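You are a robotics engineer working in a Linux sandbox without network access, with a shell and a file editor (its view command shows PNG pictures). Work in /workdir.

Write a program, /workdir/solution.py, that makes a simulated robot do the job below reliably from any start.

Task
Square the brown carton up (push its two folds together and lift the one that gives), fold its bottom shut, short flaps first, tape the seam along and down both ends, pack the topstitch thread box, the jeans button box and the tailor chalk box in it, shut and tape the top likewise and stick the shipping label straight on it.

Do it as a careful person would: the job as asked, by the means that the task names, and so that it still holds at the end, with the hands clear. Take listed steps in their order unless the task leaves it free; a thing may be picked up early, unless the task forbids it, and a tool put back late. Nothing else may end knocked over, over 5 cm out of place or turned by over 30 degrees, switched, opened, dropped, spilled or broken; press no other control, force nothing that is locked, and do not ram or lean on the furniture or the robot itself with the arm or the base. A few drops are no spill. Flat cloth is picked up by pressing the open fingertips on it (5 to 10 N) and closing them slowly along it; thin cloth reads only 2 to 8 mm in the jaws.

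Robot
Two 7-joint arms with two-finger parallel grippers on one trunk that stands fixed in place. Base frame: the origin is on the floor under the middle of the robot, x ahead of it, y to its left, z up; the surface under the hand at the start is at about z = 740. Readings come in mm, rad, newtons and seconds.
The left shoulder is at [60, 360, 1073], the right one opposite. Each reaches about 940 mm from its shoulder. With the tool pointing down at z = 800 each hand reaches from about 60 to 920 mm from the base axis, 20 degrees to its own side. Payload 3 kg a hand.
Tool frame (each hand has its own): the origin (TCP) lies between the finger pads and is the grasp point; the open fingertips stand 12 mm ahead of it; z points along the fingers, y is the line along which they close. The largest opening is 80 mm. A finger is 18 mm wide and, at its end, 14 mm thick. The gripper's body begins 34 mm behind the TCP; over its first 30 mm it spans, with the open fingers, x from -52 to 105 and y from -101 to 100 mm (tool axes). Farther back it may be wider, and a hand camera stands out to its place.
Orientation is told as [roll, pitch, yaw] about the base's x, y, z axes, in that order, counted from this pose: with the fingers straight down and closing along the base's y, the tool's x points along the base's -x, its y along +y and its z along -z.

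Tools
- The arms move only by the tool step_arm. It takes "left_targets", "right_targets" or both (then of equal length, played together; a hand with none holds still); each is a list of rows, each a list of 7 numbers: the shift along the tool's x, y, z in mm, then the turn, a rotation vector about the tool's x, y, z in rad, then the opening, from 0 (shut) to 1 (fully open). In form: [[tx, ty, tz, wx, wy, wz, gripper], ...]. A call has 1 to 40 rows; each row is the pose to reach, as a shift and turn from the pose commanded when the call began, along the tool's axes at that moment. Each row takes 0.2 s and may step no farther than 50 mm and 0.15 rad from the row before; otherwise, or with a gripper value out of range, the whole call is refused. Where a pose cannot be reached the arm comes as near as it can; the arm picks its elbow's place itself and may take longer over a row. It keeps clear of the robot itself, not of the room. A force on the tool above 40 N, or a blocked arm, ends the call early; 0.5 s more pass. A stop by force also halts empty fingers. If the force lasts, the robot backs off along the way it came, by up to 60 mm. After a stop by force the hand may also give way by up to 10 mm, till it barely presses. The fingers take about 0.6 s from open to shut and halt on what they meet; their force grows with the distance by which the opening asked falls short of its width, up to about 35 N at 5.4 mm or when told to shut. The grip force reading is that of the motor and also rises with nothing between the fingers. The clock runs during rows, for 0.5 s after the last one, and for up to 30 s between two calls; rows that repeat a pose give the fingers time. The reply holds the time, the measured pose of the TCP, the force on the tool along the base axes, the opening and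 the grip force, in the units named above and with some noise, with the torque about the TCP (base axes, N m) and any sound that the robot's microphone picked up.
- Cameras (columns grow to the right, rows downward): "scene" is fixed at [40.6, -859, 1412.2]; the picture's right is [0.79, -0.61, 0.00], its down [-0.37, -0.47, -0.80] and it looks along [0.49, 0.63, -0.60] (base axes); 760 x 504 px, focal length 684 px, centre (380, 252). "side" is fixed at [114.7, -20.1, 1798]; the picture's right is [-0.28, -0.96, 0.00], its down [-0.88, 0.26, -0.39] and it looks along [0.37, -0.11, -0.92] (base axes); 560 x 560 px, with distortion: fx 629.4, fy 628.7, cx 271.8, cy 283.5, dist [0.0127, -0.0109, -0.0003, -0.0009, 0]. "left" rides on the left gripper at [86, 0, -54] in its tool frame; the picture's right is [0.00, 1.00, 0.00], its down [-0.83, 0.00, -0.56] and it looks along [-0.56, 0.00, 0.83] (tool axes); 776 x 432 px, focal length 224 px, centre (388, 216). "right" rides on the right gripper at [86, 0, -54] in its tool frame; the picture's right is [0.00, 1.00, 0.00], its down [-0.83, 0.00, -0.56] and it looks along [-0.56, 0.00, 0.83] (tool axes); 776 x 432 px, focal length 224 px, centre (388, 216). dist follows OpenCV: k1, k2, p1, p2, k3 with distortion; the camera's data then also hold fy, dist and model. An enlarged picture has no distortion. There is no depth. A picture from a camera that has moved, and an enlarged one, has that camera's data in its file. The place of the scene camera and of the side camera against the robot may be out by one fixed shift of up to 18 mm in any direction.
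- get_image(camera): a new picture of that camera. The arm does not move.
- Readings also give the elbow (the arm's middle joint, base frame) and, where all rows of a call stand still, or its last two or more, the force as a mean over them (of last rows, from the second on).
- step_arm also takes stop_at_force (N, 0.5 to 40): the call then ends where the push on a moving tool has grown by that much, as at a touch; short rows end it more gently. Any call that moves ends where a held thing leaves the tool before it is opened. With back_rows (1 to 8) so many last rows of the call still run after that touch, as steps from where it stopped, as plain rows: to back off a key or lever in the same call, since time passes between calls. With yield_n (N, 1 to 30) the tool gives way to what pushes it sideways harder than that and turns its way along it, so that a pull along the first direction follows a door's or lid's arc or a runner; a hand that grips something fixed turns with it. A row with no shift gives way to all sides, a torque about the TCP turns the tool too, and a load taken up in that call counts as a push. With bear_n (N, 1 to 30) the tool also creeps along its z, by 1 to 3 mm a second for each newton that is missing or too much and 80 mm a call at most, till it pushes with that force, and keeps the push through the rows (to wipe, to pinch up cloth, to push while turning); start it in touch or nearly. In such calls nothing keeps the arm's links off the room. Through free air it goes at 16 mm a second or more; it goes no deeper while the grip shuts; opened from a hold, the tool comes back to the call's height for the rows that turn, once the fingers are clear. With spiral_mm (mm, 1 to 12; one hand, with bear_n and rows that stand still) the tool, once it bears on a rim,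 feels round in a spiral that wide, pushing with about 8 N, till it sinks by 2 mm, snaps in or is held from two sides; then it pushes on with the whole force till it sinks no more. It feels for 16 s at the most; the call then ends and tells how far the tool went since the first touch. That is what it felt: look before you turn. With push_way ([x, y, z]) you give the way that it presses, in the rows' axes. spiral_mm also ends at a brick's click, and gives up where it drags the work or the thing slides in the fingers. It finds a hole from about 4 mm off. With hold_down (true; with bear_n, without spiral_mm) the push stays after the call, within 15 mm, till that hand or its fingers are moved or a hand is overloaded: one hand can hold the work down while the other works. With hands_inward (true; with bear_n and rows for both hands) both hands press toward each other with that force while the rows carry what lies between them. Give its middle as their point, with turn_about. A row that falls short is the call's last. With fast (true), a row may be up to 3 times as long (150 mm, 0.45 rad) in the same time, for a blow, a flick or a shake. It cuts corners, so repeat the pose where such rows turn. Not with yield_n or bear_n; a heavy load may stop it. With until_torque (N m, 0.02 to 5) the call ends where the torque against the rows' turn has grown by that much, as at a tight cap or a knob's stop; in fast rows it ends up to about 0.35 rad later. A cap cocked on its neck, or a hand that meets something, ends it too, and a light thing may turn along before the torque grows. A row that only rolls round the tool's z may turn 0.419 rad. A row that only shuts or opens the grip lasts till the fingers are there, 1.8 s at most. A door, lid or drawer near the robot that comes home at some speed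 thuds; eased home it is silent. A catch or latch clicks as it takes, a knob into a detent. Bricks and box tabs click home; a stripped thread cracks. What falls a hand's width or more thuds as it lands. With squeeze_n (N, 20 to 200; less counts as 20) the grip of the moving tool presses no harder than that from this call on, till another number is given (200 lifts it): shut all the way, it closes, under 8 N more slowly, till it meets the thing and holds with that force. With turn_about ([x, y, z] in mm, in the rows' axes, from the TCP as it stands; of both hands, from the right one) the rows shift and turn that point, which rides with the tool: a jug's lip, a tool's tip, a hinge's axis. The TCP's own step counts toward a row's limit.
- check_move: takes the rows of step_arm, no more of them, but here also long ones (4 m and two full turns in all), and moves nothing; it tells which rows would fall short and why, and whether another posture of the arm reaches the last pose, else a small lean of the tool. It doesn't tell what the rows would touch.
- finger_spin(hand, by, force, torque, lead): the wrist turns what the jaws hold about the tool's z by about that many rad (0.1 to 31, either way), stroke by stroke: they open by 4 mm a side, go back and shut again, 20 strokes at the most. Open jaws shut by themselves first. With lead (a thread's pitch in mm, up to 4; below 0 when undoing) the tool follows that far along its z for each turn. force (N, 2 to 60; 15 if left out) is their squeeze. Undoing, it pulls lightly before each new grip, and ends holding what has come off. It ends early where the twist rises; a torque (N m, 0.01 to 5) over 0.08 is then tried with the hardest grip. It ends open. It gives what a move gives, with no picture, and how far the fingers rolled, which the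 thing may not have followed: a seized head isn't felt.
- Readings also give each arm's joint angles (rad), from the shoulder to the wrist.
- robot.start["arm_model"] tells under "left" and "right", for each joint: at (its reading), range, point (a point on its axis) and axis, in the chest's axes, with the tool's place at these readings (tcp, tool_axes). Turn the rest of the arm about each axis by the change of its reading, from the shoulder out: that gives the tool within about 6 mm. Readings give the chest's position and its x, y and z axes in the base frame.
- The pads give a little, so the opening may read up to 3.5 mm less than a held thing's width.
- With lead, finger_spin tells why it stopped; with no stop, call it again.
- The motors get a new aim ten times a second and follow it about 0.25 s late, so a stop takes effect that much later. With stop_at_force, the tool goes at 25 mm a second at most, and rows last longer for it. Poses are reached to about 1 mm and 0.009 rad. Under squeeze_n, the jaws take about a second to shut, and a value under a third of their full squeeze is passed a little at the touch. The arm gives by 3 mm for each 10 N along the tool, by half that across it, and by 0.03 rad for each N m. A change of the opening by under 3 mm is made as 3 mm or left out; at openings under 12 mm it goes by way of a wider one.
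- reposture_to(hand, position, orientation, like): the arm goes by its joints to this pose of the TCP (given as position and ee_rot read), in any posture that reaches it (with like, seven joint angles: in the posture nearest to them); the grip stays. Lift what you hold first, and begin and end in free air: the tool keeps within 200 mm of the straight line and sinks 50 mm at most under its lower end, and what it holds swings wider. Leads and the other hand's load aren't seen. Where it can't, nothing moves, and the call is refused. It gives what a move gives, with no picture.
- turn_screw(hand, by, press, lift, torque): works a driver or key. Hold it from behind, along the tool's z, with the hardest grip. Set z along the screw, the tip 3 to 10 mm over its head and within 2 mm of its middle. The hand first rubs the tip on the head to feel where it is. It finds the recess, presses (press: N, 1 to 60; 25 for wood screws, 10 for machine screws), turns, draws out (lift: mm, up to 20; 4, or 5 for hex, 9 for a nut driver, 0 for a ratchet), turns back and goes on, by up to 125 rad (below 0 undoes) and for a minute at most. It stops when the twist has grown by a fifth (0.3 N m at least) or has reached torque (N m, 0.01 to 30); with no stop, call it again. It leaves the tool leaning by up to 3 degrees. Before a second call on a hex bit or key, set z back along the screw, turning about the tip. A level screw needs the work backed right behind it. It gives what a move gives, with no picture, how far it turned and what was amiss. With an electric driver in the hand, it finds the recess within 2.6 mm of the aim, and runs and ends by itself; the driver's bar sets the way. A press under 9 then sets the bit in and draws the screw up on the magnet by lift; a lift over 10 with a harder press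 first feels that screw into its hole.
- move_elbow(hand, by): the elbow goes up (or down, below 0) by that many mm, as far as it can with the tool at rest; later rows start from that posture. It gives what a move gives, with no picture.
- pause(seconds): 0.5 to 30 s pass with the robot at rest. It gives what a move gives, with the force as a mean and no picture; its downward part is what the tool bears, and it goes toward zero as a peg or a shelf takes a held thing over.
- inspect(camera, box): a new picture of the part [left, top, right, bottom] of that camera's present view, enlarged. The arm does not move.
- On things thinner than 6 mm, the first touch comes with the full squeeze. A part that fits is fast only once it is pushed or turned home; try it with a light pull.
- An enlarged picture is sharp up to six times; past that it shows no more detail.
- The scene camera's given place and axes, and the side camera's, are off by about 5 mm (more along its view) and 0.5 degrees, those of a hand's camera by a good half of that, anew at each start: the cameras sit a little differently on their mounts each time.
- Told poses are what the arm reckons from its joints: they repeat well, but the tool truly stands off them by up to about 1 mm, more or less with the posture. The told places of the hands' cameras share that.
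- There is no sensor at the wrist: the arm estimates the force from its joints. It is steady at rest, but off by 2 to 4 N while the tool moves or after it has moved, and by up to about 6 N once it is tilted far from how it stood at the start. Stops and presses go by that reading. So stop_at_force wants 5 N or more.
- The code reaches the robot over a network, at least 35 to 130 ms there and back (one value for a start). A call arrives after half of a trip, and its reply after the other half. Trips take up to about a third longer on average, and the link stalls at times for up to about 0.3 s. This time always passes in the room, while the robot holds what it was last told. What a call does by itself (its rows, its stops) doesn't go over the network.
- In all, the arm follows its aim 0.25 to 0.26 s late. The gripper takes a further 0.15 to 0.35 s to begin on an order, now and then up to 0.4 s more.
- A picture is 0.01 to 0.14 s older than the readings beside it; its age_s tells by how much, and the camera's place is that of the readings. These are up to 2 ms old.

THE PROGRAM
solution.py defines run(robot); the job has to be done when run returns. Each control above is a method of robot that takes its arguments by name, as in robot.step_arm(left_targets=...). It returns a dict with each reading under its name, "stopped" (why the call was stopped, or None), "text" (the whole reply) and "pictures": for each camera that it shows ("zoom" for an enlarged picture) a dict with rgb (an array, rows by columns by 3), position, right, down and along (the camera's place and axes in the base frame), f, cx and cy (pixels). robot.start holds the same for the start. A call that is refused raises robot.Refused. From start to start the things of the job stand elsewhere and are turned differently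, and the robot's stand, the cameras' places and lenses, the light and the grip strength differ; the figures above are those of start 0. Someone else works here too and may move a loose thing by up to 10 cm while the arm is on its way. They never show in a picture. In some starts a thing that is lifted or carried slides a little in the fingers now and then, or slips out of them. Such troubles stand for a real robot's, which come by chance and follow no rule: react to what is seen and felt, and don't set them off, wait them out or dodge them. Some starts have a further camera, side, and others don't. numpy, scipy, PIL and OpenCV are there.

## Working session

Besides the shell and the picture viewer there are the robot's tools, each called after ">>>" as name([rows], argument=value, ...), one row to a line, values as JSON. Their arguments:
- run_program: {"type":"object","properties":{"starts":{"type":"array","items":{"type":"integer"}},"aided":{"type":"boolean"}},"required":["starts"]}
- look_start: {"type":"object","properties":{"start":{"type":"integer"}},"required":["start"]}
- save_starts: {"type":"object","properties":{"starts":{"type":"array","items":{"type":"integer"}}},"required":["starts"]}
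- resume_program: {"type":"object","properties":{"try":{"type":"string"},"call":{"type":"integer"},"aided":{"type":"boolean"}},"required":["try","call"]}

Start 0 reads:
clock: 0.0
left_position: [626.0, 125.9, 1038.6]
left_ee_rot: [0.0, 0.0, 0.002]
left_ft_force: [0.0, 0.0, 0.0]
left_ft_torque: [0.0, 0.0, 0.0]
left_grip_width: 80.0
left_gripper_force: 0.2
left_joint angles: [0.311, 0.222, 0.087, 1.866, -0.023, 1.054, 0.408]
left_elbow: [200.1, 307.0, 1362.8]
right_position: [472.3, -234.3, 1030.9]
right_ee_rot: [0.0, 0.0, 0.0]
right_ft_force: [0.0, 0.0, 0.0]
right_ft_torque: [0.0, 0.0, 0.0]
right_grip_width: 80.0
right_gripper_force: 0.0
right_joint angles: [0.154, -0.305, 0.138, 2.506, 0.051, 0.937, 0.255]
right_elbow: [42.3, -350.9, 1399.2]
chest position: [0.1, 0.1, 1073.1]
chest axes: [[1.0, 0.0004, 0.0], [-0.0004, 1.0, 0.0], [0.0, 0.0, 1.0]]
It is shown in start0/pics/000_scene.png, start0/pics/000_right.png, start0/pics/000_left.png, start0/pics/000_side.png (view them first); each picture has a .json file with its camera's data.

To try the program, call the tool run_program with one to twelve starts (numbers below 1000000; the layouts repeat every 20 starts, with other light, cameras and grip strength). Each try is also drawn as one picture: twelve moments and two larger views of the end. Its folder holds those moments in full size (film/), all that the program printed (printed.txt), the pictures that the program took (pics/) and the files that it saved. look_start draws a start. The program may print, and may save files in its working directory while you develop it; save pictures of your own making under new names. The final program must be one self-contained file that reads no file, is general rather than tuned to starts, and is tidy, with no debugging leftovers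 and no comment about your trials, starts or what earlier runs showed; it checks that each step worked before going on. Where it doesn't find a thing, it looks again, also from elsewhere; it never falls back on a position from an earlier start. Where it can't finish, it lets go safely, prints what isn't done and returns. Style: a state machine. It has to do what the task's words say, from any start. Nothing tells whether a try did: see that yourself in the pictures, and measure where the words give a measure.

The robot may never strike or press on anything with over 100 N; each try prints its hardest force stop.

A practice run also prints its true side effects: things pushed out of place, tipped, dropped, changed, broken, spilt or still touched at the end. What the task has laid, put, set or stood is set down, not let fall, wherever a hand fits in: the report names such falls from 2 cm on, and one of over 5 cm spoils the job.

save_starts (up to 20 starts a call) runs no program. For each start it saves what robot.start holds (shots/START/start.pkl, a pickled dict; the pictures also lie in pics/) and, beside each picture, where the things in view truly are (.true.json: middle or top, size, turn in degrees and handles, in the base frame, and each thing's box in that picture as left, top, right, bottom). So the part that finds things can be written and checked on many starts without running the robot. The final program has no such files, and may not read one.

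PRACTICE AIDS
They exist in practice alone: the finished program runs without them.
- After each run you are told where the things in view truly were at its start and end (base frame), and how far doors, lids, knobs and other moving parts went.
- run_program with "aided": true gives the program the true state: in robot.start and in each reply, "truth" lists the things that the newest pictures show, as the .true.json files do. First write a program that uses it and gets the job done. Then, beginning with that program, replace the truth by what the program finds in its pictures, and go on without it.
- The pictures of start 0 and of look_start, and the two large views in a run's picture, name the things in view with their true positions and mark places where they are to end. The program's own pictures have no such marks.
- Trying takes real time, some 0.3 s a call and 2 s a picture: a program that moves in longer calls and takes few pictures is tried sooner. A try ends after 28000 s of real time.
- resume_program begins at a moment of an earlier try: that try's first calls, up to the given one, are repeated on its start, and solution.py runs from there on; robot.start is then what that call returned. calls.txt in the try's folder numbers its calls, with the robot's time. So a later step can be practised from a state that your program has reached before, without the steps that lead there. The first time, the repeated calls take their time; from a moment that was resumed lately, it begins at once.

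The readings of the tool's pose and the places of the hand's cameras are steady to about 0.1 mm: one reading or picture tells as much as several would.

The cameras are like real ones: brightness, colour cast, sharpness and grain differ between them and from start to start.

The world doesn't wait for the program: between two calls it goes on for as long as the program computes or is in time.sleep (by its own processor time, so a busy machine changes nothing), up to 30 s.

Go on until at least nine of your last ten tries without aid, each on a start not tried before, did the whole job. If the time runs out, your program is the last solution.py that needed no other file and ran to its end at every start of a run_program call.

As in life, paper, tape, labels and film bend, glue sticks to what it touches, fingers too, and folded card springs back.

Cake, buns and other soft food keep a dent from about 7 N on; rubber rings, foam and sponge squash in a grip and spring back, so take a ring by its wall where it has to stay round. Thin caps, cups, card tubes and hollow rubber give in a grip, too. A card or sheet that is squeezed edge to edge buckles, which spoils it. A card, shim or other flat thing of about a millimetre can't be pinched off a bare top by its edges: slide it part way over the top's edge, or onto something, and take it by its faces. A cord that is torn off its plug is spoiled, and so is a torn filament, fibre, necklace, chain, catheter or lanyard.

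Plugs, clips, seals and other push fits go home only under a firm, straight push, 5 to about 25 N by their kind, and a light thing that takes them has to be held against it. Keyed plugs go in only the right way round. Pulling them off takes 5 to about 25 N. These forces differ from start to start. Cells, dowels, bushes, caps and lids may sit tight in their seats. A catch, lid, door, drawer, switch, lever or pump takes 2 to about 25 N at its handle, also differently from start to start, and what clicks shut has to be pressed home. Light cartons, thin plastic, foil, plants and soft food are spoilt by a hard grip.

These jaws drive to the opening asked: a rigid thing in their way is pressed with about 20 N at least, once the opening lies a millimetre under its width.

```bash
cd /workdir; ls -laR . | head -50; cat start0/pics/*.json; nproc; free -g; python3 -V
```

```text
.:
total 16
drwxr-xr-x  4 agent agent 4096 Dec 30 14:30 .
drwxr-xr-x 22 root  root  4096 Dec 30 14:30 ..
drwxr-xr-x  2 agent agent 4096 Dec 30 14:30 pics
drwxr-xr-x  3 agent agent 4096 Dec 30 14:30 start0

./pics:
total 8
drwxr-xr-x 2 agent agent 4096 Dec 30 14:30 .
drwxr-xr-x 4 agent agent 4096 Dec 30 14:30 ..

./start0:
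total 12
drwxr-xr-x 3 agent agent 4096 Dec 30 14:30 .
drwxr-xr-x 4 agent agent 4096 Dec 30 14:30 ..
drwxr-xr-x 2 agent agent 4096 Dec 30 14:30 pics

./start0/pics:
total 2008
drwxr-xr-x 2 agent agent   4096 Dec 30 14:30 .
drwxr-xr-x 3 agent agent   4096 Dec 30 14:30 ..
-rw-r--r-- 1 agent agent    193 Jan  1  1970 000_left.json
-rw-r--r-- 1 agent agent 499621 Jan  1  1970 000_left.png
-rw-r--r-- 1 agent agent    194 Jan  1  1970 000_right.json
-rw-r--r-- 1 agent agent 511095 Jan  1  1970 000_right.png
-rw-r--r-- 1 agent agent    195 Jan  1  1970 000_scene.json
-rw-r--r-- 1 agent agent 553621 Jan  1  1970 000_scene.png
-rw-r--r-- 1 agent agent    277 Jan  1  1970 000_side.json
-rw-r--r-- 1 agent agent 458989 Jan  1  1970 000_side.png
{"position": [539.8, 126.7, 1092.4], "right": [-0.0017, 1.0, 0.0002], "down": [0.8268, 0.0014, 0.5625], "along": [0.5625, 0.0011, -0.8268], "f": 224.5, "cx": 388.0, "cy": 216.0, "age_s": 0.076}{"position": [386.2, -234.5, 1084.0], "right": [-0.0004, 1.0, 0.0004], "down": [0.8272, 0.0001, 0.5619], "along": [0.5619, 0.0005, -0.8272], "f": 224.5, "cx": 388.0, "cy": 216.0, "age_s": 0.086}{"position": [40.6, -859.0, 1412.2], "right": [0.7912, -0.6115, 0.0], "down": [-0.3657, -0.4731, -0.8015], "along": [0.4901, 0.6342, -0.598], "f": 684.1, "cx": 380.0, "cy": 252.0, "age_s": 0.076}{"position": [114.7, -20.1, 1798.0], "right": [-0.2789, -0.9603, 0.0], "down": [-0.8848, 0.2569, -0.3888], "along": [0.3734, -0.1084, -0.9213], "f": 629.4, "cx": 271.8, "cy": 283.5, "fy": 628.7, "dist": [0.0127, -0.0109, -0.0003, -0.0009, 0], "model": "radial", "age_s": 0.089}2
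               total        used        free      shared  buff/cache   available
Mem:               3           0           3           0           0           3
Swap:              0           0           0
Python 3.13.15
```

View /workdir/start0/pics/000_scene.png

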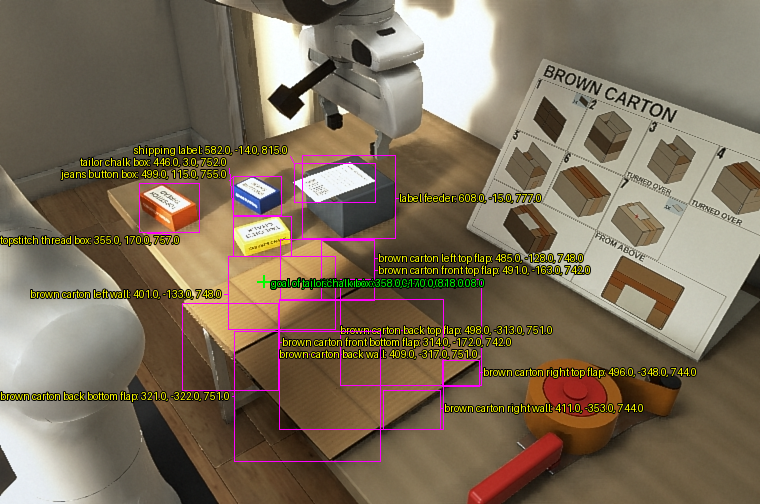

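View /workdir/start0/pics/000_side.png

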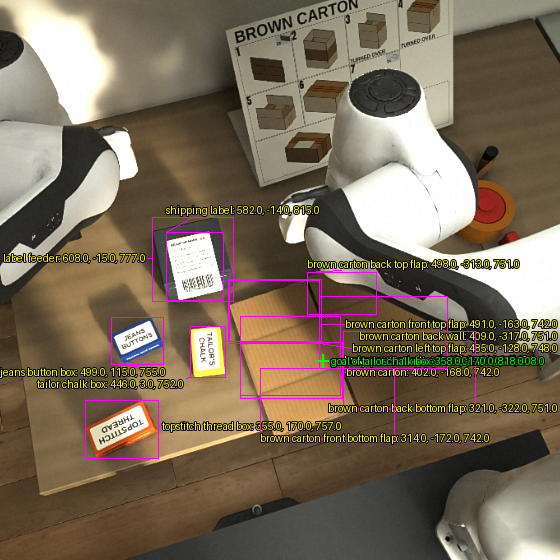

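View /workdir/start0/pics/000_left.png

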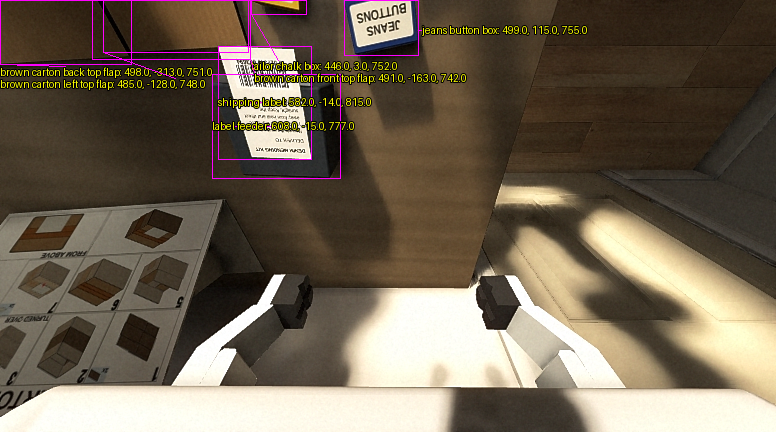

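View /workdir/start0/pics/000_right.png

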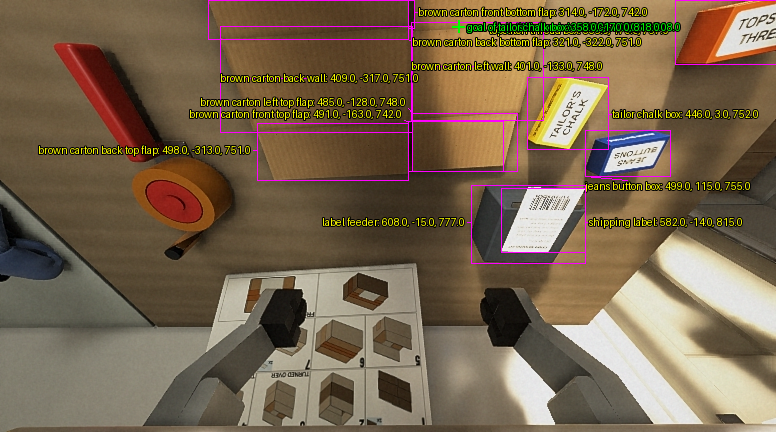

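>>> save_starts(starts=[0,1,2,3,4,5,6,7,8,9,10,11,12,13,14,15,16,17,18,19])

```text
shots/0: start.pkl, pics/000_scene.true.json, pics/000_right.true.json, pics/000_left.true.json, pics/000_side.true.json
shots/1: start.pkl, pics/000_scene.true.json, pics/000_right.true.json, pics/000_left.true.json, pics/000_side.true.json
shots/2: start.pkl, pics/000_scene.true.json, pics/000_right.true.json, pics/000_left.true.json, pics/000_side.true.json
shots/3: start.pkl, pics/000_scene.true.json, pics/000_right.true.json, pics/000_left.true.json, pics/000_side.true.json
shots/4: start.pkl, pics/000_scene.true.json, pics/000_right.true.json, pics/000_left.true.json, pics/000_side.true.json
shots/5: start.pkl, pics/000_scene.true.json, pics/000_right.true.json, pics/000_left.true.json, pics/000_side.true.json
shots/6: start.pkl, pics/000_scene.true.json, pics/000_right.true.json, pics/000_left.true.json, pics/000_side.true.json
shots/7: start.pkl, pics/000_scene.true.json, pics/000_right.true.json, pics/000_left.true.json, pics/000_side.true.json
shots/8: start.pkl, pics/000_scene.true.json, pics/000_right.true.json, pics/000_left.true.json, pics/000_side.true.json
shots/9: start.pkl, pics/000_scene.true.json, pics/000_right.true.json, pics/000_left.true.json, pics/000_side.true.json
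shots/10: start.pkl, pics/000_scene.true.json, pics/000_right.true.json, pics/000_left.true.json, pics/000_side.true.json
shots/11: start.pkl, pics/000_scene.true.json, pics/000_right.true.json, pics/000_left.true.json, pics/000_side.true.json
shots/12: start.pkl, pics/000_scene.true.json, pics/000_right.true.json, pics/000_left.true.json, pics/000_side.true.json
shots/13: start.pkl, pics/000_scene.true.json, pics/000_right.true.json, pics/000_left.true.json, pics/000_side.true.json
shots/14: start.pkl, pics/000_scene.true.json, pics/000_right.true.json, pics/000_left.true.json, pics/000_side.true.json
shots/15: start.pkl, pics/000_scene.true.json, pics/000_right.true.json, pics/000_left.true.json, pics/000_side.true.json
shots/16: start.pkl, pics/000_scene.true.json, pics/000_right.true.json, pics/000_left.true.json, pics/000_side.true.json
shots/17: start.pkl, pics/000_scene.true.json, pics/000_right.true.json, pics/000_left.true.json, pics/000_side.true.json
shots/18: start.pkl, pics/000_scene.true.json, pics/000_right.true.json, pics/000_left.true.json, pics/000_side.true.json
shots/19: start.pkl, pics/000_scene.true.json, pics/000_right.true.json, pics/000_left.true.json, pics/000_side.true.json
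```

```bash
cd /workdir; ls shots/0 shots/0/pics; cat shots/0/pics/000_scene.true.json; echo; python3 -c "
import pickle,pprint
d=pickle.load(open('shots/0/start.pkl','rb'))
for k,v in d.items():
    if k=='pictures': print(k,{a:list(b.keys()) for a,b in v.items()})
    else: print(k); pprint.pprint(v,width=200)
"; pip list 2>/dev/null
```

```text
shots/0:
pics
start.pkl

shots/0/pics:
000_left.json
000_left.png
000_left.true.json
000_right.json
000_right.png
000_right.true.json
000_scene.json
000_scene.png
000_scene.true.json
000_side.json
000_side.png
000_side.true.json
{"time_s": 0.0, "things": [{"name": "brown carton", "centre": [402.0, -168.0, 742.0], "size": [220.0, 101.0, 4.0], "yaw": -87.0, "tilt": 0, "foot_top_z": [740.0, 743.0]}, {"name": "topstitch thread box", "centre": [355.0, 170.0, 757.0], "size": [100.0, 50.0, 34.0], "yaw": 100.0, "tilt": 0, "foot_top_z": [740.0, 774.0], "box": [139, 183, 199, 232]}, {"name": "brown carton inside", "top": [358.0, -170.0, 818.0], "size": [208.0, 138.0], "yaw": -87.0}, {"name": "jeans button box", "centre": [499.0, 115.0, 755.0], "size": [75.0, 48.0, 30.0], "yaw": -80.0, "tilt": 0, "foot_top_z": [740.0, 770.0], "box": [233, 176, 281, 215]}, {"name": "tailor chalk box", "centre": [446.0, 3.0, 752.0], "size": [80.0, 52.0, 24.0], "yaw": 171.0, "tilt": 0, "foot_top_z": [740.0, 764.0], "box": [233, 216, 291, 256]}, {"name": "shipping label", "centre": [582.0, -14.0, 815.0], "size": [76.0, 114.0, 0.0], "yaw": -92.0, "tilt": 0, "foot_top_z": [814.0, 816.0], "box": [294, 163, 375, 202]}, {"name": "brown carton back top flap", "centre": [498.0, -313.0, 751.0], "handles": [[528.0, -312.0, 751.0]], "moves": "turns", "axis": [-0.05, 1.0, 0.0], "pivot": [460.0, -315.0, 751.0], "now": 0.0, "shut_open": [90.0, 0.0], "box": [340, 279, 481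, 385]}, {"name": "label feeder", "centre": [608.0, -15.0, 777.0], "size": [120.0, 118.0, 75.0], "yaw": -92.0, "tilt": 0, "foot_top_z": [740.0, 815.0], "box": [302, 155, 395, 238]}, {"name": "brown carton front top flap", "centre": [491.0, -163.0, 742.0], "handles": [[521.0, -162.0, 742.0]], "moves": "turns", "axis": [0.05, -1.0, 0.0], "pivot": [453.0, -165.0, 742.0], "now": 0.0, "shut_open": [90.0, 0.0], "box": [321, 240, 374, 300]}, {"name": "brown carton back wall", "centre": [409.0, -317.0, 751.0], "moves": "turns", "axis": [-1.0, -0.05, 0.0], "pivot": [415.0, -427.0, 749.0], "now": 178.0, "shut_open": [90.0, 0.0], "box": [279, 299, 443, 429]}, {"name": "brown carton left top flap", "centre": [485.0, -128.0, 748.0], "handles": [[515.0, -127.0, 748.0]], "moves": "turns", "axis": [-0.05, 1.0, -0.03], "pivot": [447.0, -130.0, 748.0], "now": 0.0, "shut_open": [90.0, 0.0], "box": [280, 239, 374, 300]}, {"name": "brown carton left wall", "centre": [401.0, -133.0, 748.0], "moves": "turns", "axis": [-1.0, -0.05, 0.0], "pivot": [404.0, -207.0, 749.0], "now": 2.0, "shut_open": [90.0, 0.0], "box": [228, 256, 335, 329]}, {"name": "brown carton right top flap", "centre": [496.0, -348.0, 744.0], "handles": [[526.0, -347.0, 744.0]], "moves": "turns", "axis": [0.05, -1.0, 0.03], "pivot": [458.0, -350.0, 744.0], "now": -0.0, "shut_open": [90.0, 0.0], "box": [442, 360, 479, 386]}, {"name": "brown carton right wall", "centre": [411.0, -353.0, 744.0], "moves": "turns", "axis": [-1.0, -0.05, 0.0], "pivot": [408.0, -278.0, 743.0], "now": 2.0, "shut_open": [90.0, 0.0], "box": [383, 390, 440, 429]}, {"name": "brown carton back bottom flap", "centre": [321.0, -322.0, 751.0], "handles": [[293.0, -359.0, 751.0]], "moves": "turns", "axis": [0.05, -1.0, 0.0], "pivot": [359.0, -320.0, 751.0], "now":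 0.0, "shut_open": [90.0, 0.0], "box": [234, 331, 380, 461]}, {"name": "brown carton front bottom flap", "centre": [314.0, -172.0, 742.0], "handles": [[282.0, -138.0, 742.0]], "moves": "turns", "axis": [-0.05, 1.0, 0.0], "pivot": [352.0, -170.0, 742.0], "now": 0.0, "shut_open": [90.0, 0.0], "box": [182, 303, 278, 390]}]}
stopped
None
text
('clock: 0.0\n'
 'left_position: [626.0, 125.9, 1038.6]\n'
 'left_ee_rot: [0.0, 0.0, 0.002]\n'
 'left_ft_force: [0.0, 0.0, 0.0]\n'
 'left_ft_torque: [0.0, 0.0, 0.0]\n'
 'left_grip_width: 80.0\n'
 'left_gripper_force: 0.2\n'
 'left_joint angles: [0.311, 0.222, 0.087, 1.866, -0.023, 1.054, 0.408]\n'
 'left_elbow: [200.1, 307.0, 1362.8]\n'
 'right_position: [472.3, -234.3, 1030.9]\n'
 'right_ee_rot: [0.0, 0.0, 0.0]\n'
 'right_ft_force: [0.0, 0.0, 0.0]\n'
 'right_ft_torque: [0.0, 0.0, 0.0]\n'
 'right_grip_width: 80.0\n'
 'right_gripper_force: 0.0\n'
 'right_joint angles: [0.154, -0.305, 0.138, 2.506, 0.051, 0.937, 0.255]\n'
 'right_elbow: [42.3, -350.9, 1399.2]\n'
 'chest position: [0.1, 0.1, 1073.1]\n'
 'chest axes: [[1.0, 0.0004, 0.0], [-0.0004, 1.0, 0.0], [0.0, 0.0, 1.0]]')
clock
0.0
left_position
[626.0, 125.9, 1038.6]
left_ee_rot
[0.0, 0.0, 0.002]
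left_ft_force
[0.0, 0.0, 0.0]
left_ft_torque
[0.0, 0.0, 0.0]
left_grip_width
80.0
left_gripper_force
0.2
left_joint angles
[0.311, 0.222, 0.087, 1.866, -0.023, 1.054, 0.408]
left_elbow
[200.1, 307.0, 1362.8]
right_position
[472.3, -234.3, 1030.9]
right_ee_rot
[0.0, 0.0, 0.0]
right_ft_force
[0.0, 0.0, 0.0]
right_ft_torque
[0.0, 0.0, 0.0]
right_grip_width
80.0
right_gripper_force
0.0
right_joint angles
[0.154, -0.305, 0.138, 2.506, 0.051, 0.937, 0.255]
right_elbow
[42.3, -350.9, 1399.2]
chest position
[0.1, 0.1, 1073.1]
chest axes
[[1.0, 0.0004, 0.0], [-0.0004, 1.0, 0.0], [0.0, 0.0, 1.0]]
pictures {'scene': ['position', 'right', 'down', 'along', 'f', 'cx', 'cy', 'age_s', 'rgb'], 'right': ['position', 'right', 'down', 'along', 'f', 'cx', 'cy', 'age_s', 'rgb'], 'left': ['position', 'right', 'down', 'along', 'f', 'cx', 'cy', 'age_s', 'rgb'], 'side': ['position', 'right', 'down', 'along', 'f', 'cx', 'cy', 'fy', 'dist', 'model', 'age_s', 'rgb']}
arm_model
{'left': {'at': [0.31119, 0.22183, 0.08709, 1.86576, -0.02234, 1.054, 0.40858],
          'axis': [[0.0, 0.0, -1.0], [0.3061, 0.952, 0.0], [-0.2095, 0.0674, -0.9755], [0.3858, 0.9224, -0.0192], [-0.7987, 0.3443, 0.4934], [0.396, 0.9183, 0.0002], [-0.0007, 0.0001, 1.0]],
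          'point': [[60.0, 360.0, 0.0], [60.0, 360.0, 0.0], [126.2, 338.7, 308.3], [200.3, 307.3, 290.2], [545.1, 160.7, 172.4], [545.1, 160.7, 172.4], [626.0, 125.8, 65.5]],
          'range': [[-2.86234, 2.86234], [-1.72788, 1.72788], [-2.86234, 2.86234], [0.10472, 3.03687], [-2.86234, 2.86234], [-0.57596, 3.12414], [-3.64774, 2.07694]],
          'slides': [False, False, False, False, False, False, False],
          'tcp': [626.1, 125.8, -34.5],
          'tool_axes': [[-1.0, -0.0014, -0.0007], [-0.0014, 1.0, -0.0001], [0.0007, -0.0001, -1.0]]},
 'right': {'at': [0.15376, -0.30526, 0.13823, 2.50717, 0.05131, 0.93742, 0.25499],
           'axis': [[0.0, 0.0, 1.0], [-0.1532, 0.9882, 0.0], [-0.2969, -0.046, 0.9538], [-0.2815, 0.9587, -0.0414], [0.78, 0.2035, -0.5918], [-0.2525, 0.9676, 0.0], [0.0001, 0.0, -1.0]],
           'point': [[60.0, -360.0, 0.0], [60.0, -360.0, 0.0], [-33.8, -374.5, 301.4], [41.4, -351.4, 326.0], [387.1, -256.8, 165.1], [387.1, -256.8, 165.1], [472.2, -234.6, 58.1]],
           'range': [[-2.86234, 2.86234], [-1.72788, 1.72788], [-2.86234, 2.86234], [0.10472, 3.03687], [-2.86234, 2.86234], [-0.57596, 3.12414], [-3.64774, 2.07694]],
           'slides': [False, False, False, False, False, False, False],
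           'tcp': [472.3, -234.6, -41.9],
           'tool_axes': [[-1.0, -0.0002, -0.0001], [-0.0002, 1.0, 0.0], [0.0001, 0.0, -1.0]]}}
```

```bash
cd /workdir; python3 - <<'E'
import json,glob,pickle
for s in range(20):
    T={}
    for f in glob.glob(f'shots/{s}/pics/*.true.json'):
        for t in json.load(open(f))['things']: T[t['name']]=t
    d=pickle.load(open(f'shots/{s}/start.pkl','rb'))
    print('==',s,d['left_position'],d['right_position'],d['chest position'],list(d['pictures']))
    for n,t in T.items():
        if 'flap' in n or 'wall' in n:
            if s==0 or 'wall' in n: print('   ',n,t['centre'],t['pivot'],t['axis'],t['now'])
            continue
        print('   ',n,t.get('centre',t.get('top')),t['size'],t['yaw'],t.get('foot_top_z'))
E
python3 -c "
import cv2,scipy,numpy,PIL;print(cv2.__version__,scipy.__version__,numpy.__version__,PIL.__version__)
import importlib
for m in ['matplotlib','mujoco','sklearn','skimage','torch','numba']:
    try: importlib.import_module(m);print(m,'ok')
    except Exception as e: print(m,'no')
"
```

```text
== 0 [626.0, 125.9, 1038.6] [472.3, -234.3, 1030.9] [0.1, 0.1, 1073.1] ['scene', 'right', 'left', 'side']
    brown carton [402.0, -168.0, 742.0] [220.0, 101.0, 4.0] -87.0 [740.0, 743.0]
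    topstitch thread box [355.0, 170.0, 757.0] [100.0, 50.0, 34.0] 100.0 [740.0, 774.0]
    brown carton inside [358.0, -170.0, 818.0] [208.0, 138.0] -87.0 None
    jeans button box [499.0, 115.0, 755.0] [75.0, 48.0, 30.0] -80.0 [740.0, 770.0]
    tailor chalk box [446.0, 3.0, 752.0] [80.0, 52.0, 24.0] 171.0 [740.0, 764.0]
    shipping label [582.0, -14.0, 815.0] [76.0, 114.0, 0.0] -92.0 [814.0, 816.0]
    brown carton back top flap [498.0, -313.0, 751.0] [460.0, -315.0, 751.0] [-0.05, 1.0, 0.0] 0.0
    label feeder [608.0, -15.0, 777.0] [120.0, 118.0, 75.0] -92.0 [740.0, 815.0]
    brown carton front top flap [491.0, -163.0, 742.0] [453.0, -165.0, 742.0] [0.05, -1.0, 0.0] 0.0
    brown carton back wall [409.0, -317.0, 751.0] [415.0, -427.0, 749.0] [-1.0, -0.05, 0.0] 178.0
    brown carton left top flap [485.0, -128.0, 748.0] [447.0, -130.0, 748.0] [-0.05, 1.0, -0.03] 0.0
    brown carton left wall [401.0, -133.0, 748.0] [404.0, -207.0, 749.0] [-1.0, -0.05, 0.0] 2.0
    brown carton right top flap [496.0, -348.0, 744.0] [458.0, -350.0, 744.0] [0.05, -1.0, 0.03] -0.0
    brown carton right wall [411.0, -353.0, 744.0] [408.0, -278.0, 743.0] [-1.0, -0.05, 0.0] 2.0
    brown carton back bottom flap [321.0, -322.0, 751.0] [359.0, -320.0, 751.0] [0.05, -1.0, 0.0] 0.0
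    brown carton front bottom flap [314.0, -172.0, 742.0] [352.0, -170.0, 742.0] [-0.05, 1.0, 0.0] 0.0
== 1 [606.0, 140.3, 1055.8] [569.0, -385.1, 1077.8] [0.0, 0.1, 1073.1] ['scene', 'right', 'left', 'side']
    brown carton [440.0, -229.0, 742.0] [220.0, 101.0, 4.0] -103.0 [740.0, 743.0]
    topstitch thread box [494.0, 25.0, 757.0] [100.0, 50.0, 34.0] -117.0 [740.0, 774.0]
    brown carton inside [396.0, -220.0, 818.0] [208.0, 138.0] -103.0 None
    jeans button box [375.0, -14.0, 755.0] [75.0, 48.0, 30.0] -141.0 [740.0, 770.0]
    tailor chalk box [469.0, 181.0, 752.0] [80.0, 52.0, 24.0] -109.0 [740.0, 764.0]
    shipping label [612.0, 140.0, 815.0] [76.0, 114.0, 0.0] -117.0 [814.0, 816.0]
    label feeder [635.0, 128.0, 777.0] [120.0, 118.0, 75.0] -117.0 [740.0, 815.0]
    brown carton back wall [407.0, -376.0, 751.0] [383.0, -483.0, 749.0] [-0.98, 0.22, 0.0] 178.0
    carton leaflet [797.0, -229.0, 873.0] [420.0, 193.0, 265.0] -89.0 [740.0, 1005.0]
    brown carton right wall [399.0, -410.0, 744.0] [416.0, -337.0, 743.0] [-0.98, 0.22, 0.0] 2.0
    red tape gun [545.0, -615.0, 769.0] [307.0, 125.0, 58.0] 30.0 [740.0, 798.0]
    brown carton left wall [447.0, -195.0, 748.0] [431.0, -268.0, 749.0] [-0.98, 0.22, 0.0] 2.0
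== 2 [621.6, 201.8, 1036.8] [407.0, -324.8, 1038.2] [-0.0, 0.0, 1073.1] ['scene', 'right', 'left', 'side']
    brown carton [460.0, -181.0, 742.0] [220.0, 101.0, 4.0] -90.0 [740.0, 743.0]
    topstitch thread box [519.0, -17.0, 757.0] [100.0, 50.0, 34.0] 168.0 [740.0, 774.0]
    brown carton inside [416.0, -181.0, 818.0] [208.0, 138.0] -90.0 None
    jeans button box [390.0, -15.0, 755.0] [75.0, 48.0, 30.0] -4.0 [740.0, 770.0]
    tailor chalk box [554.0, 108.0, 752.0] [80.0, 52.0, 24.0] -10.0 [740.0, 764.0]
    shipping label [645.0, 30.0, 815.0] [76.0, 114.0, 0.0] -90.0 [814.0, 816.0]
    brown carton back wall [459.0, -331.0, 751.0] [458.0, -441.0, 749.0] [-1.0, 0.01, 0.0] 178.0
    label feeder [671.0, 30.0, 777.0] [120.0, 118.0, 75.0] -90.0 [740.0, 815.0]
    brown carton left wall [460.0, -146.0, 748.0] [460.0, -221.0, 749.0] [-1.0, 0.01, 0.0] 2.0
    red tape gun [519.0, -621.0, 769.0] [307.0, 125.0, 58.0] 10.0 [740.0, 798.0]
== 3 [530.5, 308.7, 1022.5] [554.9, -182.9, 1047.6] [-0.2, 0.1, 1072.9] ['scene', 'right', 'left', 'side']
    brown carton [480.0, -55.0, 742.0] [220.0, 101.0, 4.0] -90.0 [740.0, 743.0]
    topstitch thread box [483.0, 117.0, 757.0] [100.0, 50.0, 34.0] -94.0 [740.0, 774.0]
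    brown carton inside [435.0, -55.0, 818.0] [208.0, 138.0] -90.0 None
    jeans button box [332.0, 104.0, 755.0] [75.0, 48.0, 30.0] -104.0 [740.0, 770.0]
    tailor chalk box [342.0, 305.0, 752.0] [80.0, 52.0, 24.0] -58.0 [740.0, 764.0]
    shipping label [645.0, 180.0, 815.0] [76.0, 114.0, 0.0] -90.0 [814.0, 816.0]
    brown carton back wall [480.0, -205.0, 751.0] [480.0, -315.0, 749.0] [-1.0, 0.0, 0.0] 178.0
    label feeder [671.0, 180.0, 777.0] [120.0, 118.0, 75.0] -90.0 [740.0, 815.0]
    brown carton right wall [480.0, -240.0, 744.0] [480.0, -165.0, 743.0] [-1.0, 0.0, 0.0] 2.0
    brown carton left wall [480.0, -20.0, 748.0] [480.0, -95.0, 749.0] [-1.0, 0.0, 0.0] 2.0
== 4 [478.3, 79.3, 1029.7] [467.7, -320.8, 1066.6] [-0.1, 0.0, 1073.0] ['scene', 'right', 'left', 'side']
    brown carton [579.0, -286.0, 742.0] [220.0, 101.0, 4.0] -61.0 [740.0, 743.0]
    topstitch thread box [588.0, 53.0, 757.0] [100.0, 50.0, 34.0] 92.0 [740.0, 774.0]
    brown carton inside [540.0, -308.0, 818.0] [208.0, 138.0] -61.0 None
    jeans button box [459.0, -42.0, 755.0] [75.0, 48.0, 30.0] 141.0 [740.0, 770.0]
    tailor chalk box [472.0, 129.0, 752.0] [80.0, 52.0, 24.0] -99.0 [740.0, 764.0]
    shipping label [722.0, -48.0, 815.0] [76.0, 114.0, 0.0] -63.0 [814.0, 816.0]
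    brown carton left wall [562.0, -256.0, 748.0] [599.0, -321.0, 749.0] [-0.88, -0.48, 0.0] 2.0
    brown carton back wall [652.0, -418.0, 751.0] [705.0, -514.0, 749.0] [-0.88, -0.48, 0.0] 178.0
    label feeder [745.0, -36.0, 777.0] [120.0, 118.0, 75.0] -63.0 [740.0, 815.0]
== 5 [532.2, 277.7, 1034.9] [623.2, -278.1, 1082.8] [-0.1, -0.1, 1072.9] ['scene', 'right', 'left', 'side']
    brown carton [434.0, -121.0, 742.0] [220.0, 101.0, 4.0] -110.0 [740.0, 743.0]
    topstitch thread box [316.0, 88.0, 757.0] [100.0, 50.0, 34.0] 5.0 [740.0, 774.0]
    brown carton inside [392.0, -106.0, 818.0] [208.0, 138.0] -110.0 None
    jeans button box [504.0, 209.0, 755.0] [75.0, 48.0, 30.0] -3.0 [740.0, 770.0]
    tailor chalk box [340.0, 180.0, 752.0] [80.0, 52.0, 24.0] -8.0 [740.0, 764.0]
    shipping label [512.0, 93.0, 815.0] [76.0, 114.0, 0.0] -80.0 [814.0, 816.0]
    carton leaflet [798.0, -293.0, 873.0] [420.0, 193.0, 265.0] -96.0 [740.0, 1005.0]
    label feeder [537.0, 98.0, 777.0] [120.0, 118.0, 75.0] -80.0 [740.0, 815.0]
    brown carton back wall [382.0, -262.0, 751.0] [344.0, -365.0, 749.0] [-0.94, 0.35, 0.0] 178.0
    brown carton left wall [446.0, -89.0, 748.0] [420.0, -159.0, 749.0] [-0.94, 0.35, 0.0] 2.0
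== 6 [537.1, 252.3, 979.9] [532.9, -188.9, 1006.7] [-0.0, -0.1, 1073.0] ['scene', 'right', 'left', 'side']
    brown carton [429.0, -121.0, 742.0] [220.0, 101.0, 4.0] -84.0 [740.0, 743.0]
    topstitch thread box [499.0, 205.0, 757.0] [100.0, 50.0, 34.0] 114.0 [740.0, 774.0]
    brown carton inside [384.0, -125.0, 818.0] [208.0, 138.0] -84.0 None
    jeans button box [325.0, 55.0, 755.0] [75.0, 48.0, 30.0] -26.0 [740.0, 770.0]
    tailor chalk box [364.0, 217.0, 752.0] [80.0, 52.0, 24.0] 80.0 [740.0, 764.0]
    shipping label [650.0, 109.0, 815.0] [76.0, 114.0, 0.0] -86.0 [814.0, 816.0]
    brown carton back wall [445.0, -270.0, 751.0] [457.0, -379.0, 749.0] [-0.99, -0.11, 0.0] 178.0
    label feeder [675.0, 111.0, 777.0] [120.0, 118.0, 75.0] -86.0 [740.0, 815.0]
    brown carton left wall [425.0, -86.0, 748.0] [433.0, -160.0, 749.0] [-0.99, -0.11, 0.0] 2.0
    brown carton right wall [449.0, -305.0, 744.0] [441.0, -230.0, 743.0] [-0.99, -0.11, 0.0] 2.0
== 7 [631.1, 129.8, 1016.1] [573.1, -267.4, 1060.0] [-0.0, 0.1, 1073.0] ['scene', 'right', 'left', 'side']
    brown carton [485.0, -200.0, 742.0] [220.0, 101.0, 4.0] -90.0 [740.0, 743.0]
    topstitch thread box [515.0, 164.0, 757.0] [100.0, 50.0, 34.0] 78.0 [740.0, 774.0]
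    brown carton inside [440.0, -200.0, 818.0] [208.0, 138.0] -90.0 None
    jeans button box [348.0, -5.0, 755.0] [75.0, 48.0, 30.0] -48.0 [740.0, 770.0]
    tailor chalk box [327.0, 236.0, 752.0] [80.0, 52.0, 24.0] 91.0 [740.0, 764.0]
    shipping label [595.0, 80.0, 815.0] [76.0, 114.0, 0.0] -90.0 [814.0, 816.0]
    label feeder [621.0, 80.0, 777.0] [120.0, 118.0, 75.0] -90.0 [740.0, 815.0]
    brown carton back wall [485.0, -350.0, 751.0] [485.0, -460.0, 749.0] [-1.0, 0.0, 0.0] 178.0
    carton leaflet [814.0, -250.0, 873.0] [420.0, 193.0, 265.0] -90.0 [740.0, 1005.0]
    brown carton left wall [485.0, -165.0, 748.0] [485.0, -240.0, 749.0] [-1.0, 0.0, 0.0] 2.0
    brown carton right wall [485.0, -385.0, 744.0] [485.0, -310.0, 743.0] [-1.0, 0.0, 0.0] 2.0
== 8 [676.3, 141.2, 1018.7] [484.6, -260.5, 979.8] [0.1, 0.1, 1072.9] ['scene', 'right', 'left', 'side']
    brown carton [483.0, -200.0, 742.0] [220.0, 101.0, 4.0] -95.0 [740.0, 743.0]
    topstitch thread box [549.0, 104.0, 757.0] [100.0, 50.0, 34.0] -21.0 [740.0, 774.0]
    brown carton inside [438.0, -196.0, 818.0] [208.0, 138.0] -95.0 None
    jeans button box [470.0, -26.0, 755.0] [75.0, 48.0, 30.0] 157.0 [740.0, 770.0]
    tailor chalk box [404.0, 185.0, 752.0] [80.0, 52.0, 24.0] 96.0 [740.0, 764.0]
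    shipping label [665.0, 32.0, 815.0] [76.0, 114.0, 0.0] -92.0 [814.0, 816.0]
    brown carton back wall [470.0, -349.0, 751.0] [461.0, -459.0, 749.0] [-1.0, 0.08, 0.0] 178.0
    brown carton left wall [485.0, -165.0, 748.0] [479.0, -240.0, 749.0] [-1.0, 0.08, 0.0] 2.0
    label feeder [691.0, 31.0, 777.0] [120.0, 118.0, 75.0] -92.0 [740.0, 815.0]
    brown carton right wall [467.0, -385.0, 744.0] [474.0, -310.0, 743.0] [-1.0, 0.08, 0.0] 2.0
== 9 [650.8, 20.2, 1029.9] [447.7, -387.9, 1029.8] [-0.1, 0.1, 1073.0] ['scene', 'right', 'left', 'side']
    brown carton [517.0, -285.0, 742.0] [220.0, 101.0, 4.0] -104.0 [740.0, 743.0]
    topstitch thread box [574.0, -51.0, 757.0] [100.0, 50.0, 34.0] -120.0 [740.0, 774.0]
    brown carton inside [474.0, -274.0, 818.0] [208.0, 138.0] -104.0 None
    jeans button box [569.0, 154.0, 755.0] [75.0, 48.0, 30.0] 174.0 [740.0, 770.0]
    tailor chalk box [427.0, -60.0, 752.0] [80.0, 52.0, 24.0] 35.0 [740.0, 764.0]
    shipping label [684.0, 29.0, 815.0] [76.0, 114.0, 0.0] -81.0 [814.0, 816.0]
    label feeder [709.0, 33.0, 777.0] [120.0, 118.0, 75.0] -81.0 [740.0, 815.0]
    brown carton back wall [481.0, -430.0, 751.0] [455.0, -537.0, 749.0] [-0.97, 0.24, 0.0] 178.0
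    brown carton right wall [473.0, -465.0, 744.0] [491.0, -392.0, 743.0] [-0.97, 0.24, 0.0] 2.0
    brown carton left wall [526.0, -251.0, 748.0] [508.0, -323.0, 749.0] [-0.97, 0.24, 0.0] 2.0
== 10 [557.7, 204.9, 1066.6] [591.2, -248.5, 978.5] [-0.0, -0.1, 1073.0] ['scene', 'right', 'left', 'side']
    brown carton [500.0, -113.0, 742.0] [220.0, 101.0, 4.0] -85.0 [740.0, 743.0]
    topstitch thread box [535.0, 148.0, 757.0] [100.0, 50.0, 34.0] 100.0 [740.0, 774.0]
    brown carton inside [456.0, -117.0, 818.0] [208.0, 138.0] -85.0 None
    jeans button box [437.0, 77.0, 755.0] [75.0, 48.0, 30.0] 135.0 [740.0, 770.0]
    tailor chalk box [547.0, 289.0, 752.0] [80.0, 52.0, 24.0] 53.0 [740.0, 764.0]
    shipping label [644.0, 224.0, 815.0] [76.0, 114.0, 0.0] -88.0 [814.0, 816.0]
    brown carton back wall [513.0, -262.0, 751.0] [522.0, -372.0, 749.0] [-1.0, -0.08, 0.0] 178.0
    brown carton right wall [516.0, -298.0, 744.0] [509.0, -223.0, 743.0] [-1.0, -0.08, 0.0] 2.0
    brown carton left wall [498.0, -78.0, 748.0] [504.0, -153.0, 749.0] [-1.0, -0.08, 0.0] 2.0
    label feeder [670.0, 225.0, 777.0] [120.0, 118.0, 75.0] -88.0 [740.0, 815.0]
== 11 [450.1, 272.7, 1081.9] [507.8, -200.1, 982.2] [0.1, -0.1, 1072.9] ['scene', 'right', 'left', 'side']
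    brown carton [439.0, -85.0, 742.0] [220.0, 101.0, 4.0] 7.0 [740.0, 743.0]
    topstitch thread box [520.0, 358.0, 757.0] [100.0, 50.0, 34.0] 53.0 [740.0, 774.0]
    brown carton inside [444.0, -129.0, 818.0] [208.0, 138.0] 7.0 None
    jeans button box [312.0, 310.0, 755.0] [75.0, 48.0, 30.0] -33.0 [740.0, 770.0]
    tailor chalk box [402.0, 216.0, 752.0] [80.0, 52.0, 24.0] -90.0 [740.0, 764.0]
    shipping label [605.0, 178.0, 815.0] [76.0, 114.0, 0.0] -103.0 [814.0, 816.0]
    brown carton back wall [588.0, -67.0, 751.0] [697.0, -53.0, 749.0] [0.12, -0.99, 0.0] 178.0
    brown carton left wall [404.0, -89.0, 748.0] [478.0, -80.0, 749.0] [0.12, -0.99, 0.0] 2.0
    carton leaflet [816.0, -162.0, 873.0] [420.0, 193.0, 265.0] -92.0 [740.0, 1005.0]
    red tape gun [530.0, -471.0, 769.0] [307.0, 125.0, 58.0] 7.0 [740.0, 798.0]
== 12 [634.7, 164.7, 1056.8] [510.9, -323.0, 1055.1] [0.0, -0.1, 1072.9] ['scene', 'right', 'left', 'side']
    brown carton [450.0, -178.0, 742.0] [220.0, 101.0, 4.0] -75.0 [740.0, 743.0]
    topstitch thread box [414.0, 174.0, 757.0] [100.0, 50.0, 34.0] 166.0 [740.0, 774.0]
    brown carton inside [407.0, -189.0, 818.0] [208.0, 138.0] -75.0 None
    jeans button box [483.0, 68.0, 755.0] [75.0, 48.0, 30.0] 170.0 [740.0, 770.0]
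    tailor chalk box [375.0, 71.0, 752.0] [80.0, 52.0, 24.0] -152.0 [740.0, 764.0]
    shipping label [603.0, 91.0, 815.0] [76.0, 114.0, 0.0] -94.0 [814.0, 816.0]
    label feeder [629.0, 89.0, 777.0] [120.0, 118.0, 75.0] -94.0 [740.0, 815.0]
    brown carton back wall [489.0, -322.0, 751.0] [517.0, -429.0, 749.0] [-0.97, -0.26, 0.0] 178.0
    brown carton right wall [498.0, -357.0, 744.0] [478.0, -284.0, 743.0] [-0.97, -0.26, 0.0] 2.0
    red tape gun [522.0, -518.0, 769.0] [307.0, 125.0, 58.0] 14.0 [740.0, 798.0]
    brown carton left wall [441.0, -144.0, 748.0] [460.0, -216.0, 749.0] [-0.97, -0.26, 0.0] 2.0
== 13 [568.9, 157.4, 988.9] [428.0, -291.3, 996.4] [0.2, -0.1, 1073.0] ['scene', 'right', 'left', 'side']
    brown carton [456.0, -199.0, 742.0] [220.0, 101.0, 4.0] -86.0 [740.0, 743.0]
    topstitch thread box [449.0, 210.0, 757.0] [100.0, 50.0, 34.0] 68.0 [740.0, 774.0]
    brown carton inside [411.0, -202.0, 818.0] [208.0, 138.0] -86.0 None
    jeans button box [384.0, -18.0, 755.0] [75.0, 48.0, 30.0] -118.0 [740.0, 770.0]
    tailor chalk box [501.0, 2.0, 752.0] [80.0, 52.0, 24.0] -92.0 [740.0, 764.0]
    shipping label [619.0, 83.0, 815.0] [76.0, 114.0, 0.0] -72.0 [814.0, 816.0]
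    label feeder [644.0, 91.0, 777.0] [120.0, 118.0, 75.0] -72.0 [740.0, 815.0]
    brown carton back wall [466.0, -348.0, 751.0] [473.0, -458.0, 749.0] [-1.0, -0.06, 0.0] 178.0
    brown carton right wall [468.0, -384.0, 744.0] [463.0, -309.0, 743.0] [-1.0, -0.06, 0.0] 2.0
    brown carton left wall [454.0, -164.0, 748.0] [459.0, -239.0, 749.0] [-1.0, -0.06, 0.0] 2.0
== 14 [621.9, 139.5, 984.8] [521.4, -256.2, 1078.1] [-0.1, -0.1, 1072.7] ['scene', 'right', 'left', 'side']
    brown carton [561.0, -190.0, 742.0] [220.0, 101.0, 4.0] -69.0 [740.0, 743.0]
    topstitch thread box [540.0, 276.0, 757.0] [100.0, 50.0, 34.0] 171.0 [740.0, 774.0]
    brown carton inside [519.0, -206.0, 818.0] [208.0, 138.0] -69.0 None
    jeans button box [565.0, 9.0, 755.0] [75.0, 48.0, 30.0] 25.0 [740.0, 770.0]
    tailor chalk box [594.0, 120.0, 752.0] [80.0, 52.0, 24.0] -63.0 [740.0, 764.0]
    shipping label [806.0, 13.0, 815.0] [76.0, 114.0, 0.0] -99.0 [814.0, 816.0]
    label feeder [832.0, 9.0, 777.0] [120.0, 118.0, 75.0] -99.0 [740.0, 815.0]
    brown carton left wall [549.0, -157.0, 748.0] [575.0, -227.0, 749.0] [-0.94, -0.35, 0.0] 2.0
    brown carton back wall [614.0, -330.0, 751.0] [653.0, -433.0, 749.0] [-0.94, -0.35, 0.0] 178.0
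    brown carton right wall [627.0, -363.0, 744.0] [600.0, -293.0, 743.0] [-0.94, -0.35, 0.0] 2.0
== 15 [574.5, 248.1, 1008.9] [454.8, -262.5, 994.7] [0.1, 0.1, 1073.1] ['scene', 'right', 'left', 'side']
    brown carton [400.0, -143.0, 742.0] [220.0, 101.0, 4.0] -80.0 [740.0, 743.0]
    topstitch thread box [429.0, 66.0, 757.0] [100.0, 50.0, 34.0] -109.0 [740.0, 774.0]
    brown carton inside [356.0, -151.0, 818.0] [208.0, 138.0] -80.0 None
    jeans button box [625.0, 154.0, 755.0] [75.0, 48.0, 30.0] 99.0 [740.0, 770.0]
    tailor chalk box [430.0, 232.0, 752.0] [80.0, 52.0, 24.0] -172.0 [740.0, 764.0]
    shipping label [633.0, 3.0, 815.0] [76.0, 114.0, 0.0] -61.0 [814.0, 816.0]
    brown carton back wall [426.0, -291.0, 751.0] [445.0, -399.0, 749.0] [-0.98, -0.18, 0.0] 178.0
    brown carton right wall [432.0, -326.0, 744.0] [419.0, -252.0, 743.0] [-0.98, -0.18, 0.0] 2.0
    brown carton left wall [394.0, -109.0, 748.0] [407.0, -183.0, 749.0] [-0.98, -0.18, 0.0] 2.0
== 16 [540.7, 166.4, 993.9] [604.2, -273.9, 1018.9] [-0.2, -0.1, 1073.0] ['scene', 'right', 'left', 'side']
    brown carton [471.0, -160.0, 742.0] [220.0, 101.0, 4.0] -63.0 [740.0, 743.0]
    topstitch thread box [575.0, 242.0, 757.0] [100.0, 50.0, 34.0] 43.0 [740.0, 774.0]
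    brown carton inside [431.0, -180.0, 818.0] [208.0, 138.0] -63.0 None
    jeans button box [406.0, 78.0, 755.0] [75.0, 48.0, 30.0] -1.0 [740.0, 770.0]
    tailor chalk box [422.0, 252.0, 752.0] [80.0, 52.0, 24.0] 95.0 [740.0, 764.0]
    shipping label [710.0, 111.0, 815.0] [76.0, 114.0, 0.0] -84.0 [814.0, 816.0]
    brown carton back wall [538.0, -294.0, 751.0] [588.0, -392.0, 749.0] [-0.89, -0.45, 0.0] 178.0
    brown carton right wall [554.0, -326.0, 744.0] [520.0, -259.0, 743.0] [-0.89, -0.45, 0.0] 2.0
    label feeder [736.0, 114.0, 777.0] [120.0, 118.0, 75.0] -84.0 [740.0, 815.0]
    red tape gun [603.0, -482.0, 769.0] [307.0, 125.0, 58.0] 21.0 [740.0, 798.0]
    brown carton left wall [455.0, -129.0, 748.0] [489.0, -196.0, 749.0] [-0.89, -0.45, 0.0] 2.0
== 17 [572.0, 303.6, 1052.0] [646.4, -233.2, 1049.9] [0.1, 0.1, 1072.8] ['scene', 'right', 'left', 'side']
    brown carton [506.0, -98.0, 742.0] [220.0, 101.0, 4.0] -102.0 [740.0, 743.0]
    topstitch thread box [537.0, 105.0, 757.0] [100.0, 50.0, 34.0] 3.0 [740.0, 774.0]
    brown carton inside [463.0, -88.0, 818.0] [208.0, 138.0] -102.0 None
    jeans button box [409.0, 221.0, 755.0] [75.0, 48.0, 30.0] -33.0 [740.0, 770.0]
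    tailor chalk box [349.0, 30.0, 752.0] [80.0, 52.0, 24.0] -172.0 [740.0, 764.0]
    shipping label [662.0, 95.0, 815.0] [76.0, 114.0, 0.0] -109.0 [814.0, 816.0]
    carton leaflet [857.0, -273.0, 873.0] [420.0, 193.0, 265.0] -87.0 [740.0, 1005.0]
    brown carton back wall [474.0, -244.0, 751.0] [450.0, -351.0, 749.0] [-0.98, 0.22, 0.0] 178.0
    brown carton right wall [466.0, -278.0, 744.0] [483.0, -205.0, 743.0] [-0.98, 0.22, 0.0] 2.0
    brown carton left wall [514.0, -63.0, 748.0] [498.0, -137.0, 749.0] [-0.98, 0.22, 0.0] 2.0
    label feeder [687.0, 86.0, 777.0] [120.0, 118.0, 75.0] -109.0 [740.0, 815.0]
== 18 [448.7, 259.3, 1062.8] [634.0, -105.2, 1015.7] [0.1, 0.1, 1073.1] ['scene', 'right', 'left', 'side']
    brown carton [346.0, -50.0, 742.0] [220.0, 101.0, 4.0] -87.0 [740.0, 743.0]
    topstitch thread box [487.0, 326.0, 757.0] [100.0, 50.0, 34.0] 90.0 [740.0, 774.0]
    brown carton inside [301.0, -53.0, 818.0] [208.0, 138.0] -87.0 None
    jeans button box [377.0, 271.0, 755.0] [75.0, 48.0, 30.0] -122.0 [740.0, 770.0]
    tailor chalk box [394.0, 134.0, 752.0] [80.0, 52.0, 24.0] 82.0 [740.0, 764.0]
    shipping label [596.0, 195.0, 815.0] [76.0, 114.0, 0.0] -79.0 [814.0, 816.0]
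    carton leaflet [733.0, -147.0, 873.0] [420.0, 193.0, 265.0] -94.0 [740.0, 1005.0]
    label feeder [621.0, 200.0, 777.0] [120.0, 118.0, 75.0] -79.0 [740.0, 815.0]
    brown carton back wall [354.0, -200.0, 751.0] [359.0, -310.0, 749.0] [-1.0, -0.05, 0.0] 178.0
    brown carton left wall [344.0, -15.0, 748.0] [348.0, -90.0, 749.0] [-1.0, -0.05, 0.0] 2.0
== 19 [408.5, 39.2, 1069.3] [414.6, -326.4, 988.0] [0.0, 0.0, 1073.2] ['scene', 'right', 'left', 'side']
    brown carton [434.0, -261.0, 742.0] [220.0, 101.0, 4.0] -71.0 [740.0, 743.0]
    topstitch thread box [506.0, 96.0, 757.0] [100.0, 50.0, 34.0] 133.0 [740.0, 774.0]
    brown carton inside [392.0, -276.0, 818.0] [208.0, 138.0] -71.0 None
    jeans button box [509.0, -16.0, 755.0] [75.0, 48.0, 30.0] 13.0 [740.0, 770.0]
    tailor chalk box [380.0, 49.0, 752.0] [80.0, 52.0, 24.0] 167.0 [740.0, 764.0]
    shipping label [620.0, 108.0, 815.0] [76.0, 114.0, 0.0] -94.0 [814.0, 816.0]
    brown carton back wall [484.0, -403.0, 751.0] [520.0, -506.0, 749.0] [-0.94, -0.33, 0.0] 178.0
    brown carton left wall [422.0, -228.0, 748.0] [447.0, -299.0, 749.0] [-0.94, -0.33, 0.0] 2.0
    brown carton right wall [496.0, -436.0, 744.0] [470.0, -365.0, 743.0] [-0.94, -0.33, 0.0] 2.0
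4.12.0 1.16.1 2.3.5 12.3.0
matplotlib no
mujoco ok
sklearn no
skimage no
torch no
numba no
```

```bash
cd /workdir; mkdir -p v; python3 - <<'E'
import pickle,cv2,numpy as np
for cam in ['scene','side']:
  for k in range(2):
    ims=[]
    for s in range(10*k,10*k+10):
        d=pickle.load(open(f'shots/{s}/start.pkl','rb'))
        im=d['pictures'][cam]['rgb'][:,:,::-1].copy()
        im=cv2.resize(im,(600,400) if cam=='scene' else (450,450),interpolation=cv2.INTER_AREA)
        cv2.putText(im,str(s),(5,25),0,0.8,(0,255,0),2)
        ims.append(im)
    ims+= [ims[0]*0]*2
    n=3 if cam=='scene' else 4
    cv2.imwrite(f'v/{cam}{k}.png',np.vstack([np.hstack(ims[i:i+n]) for i in range(0,12,n)]))
E
```

```text
(no output)
```

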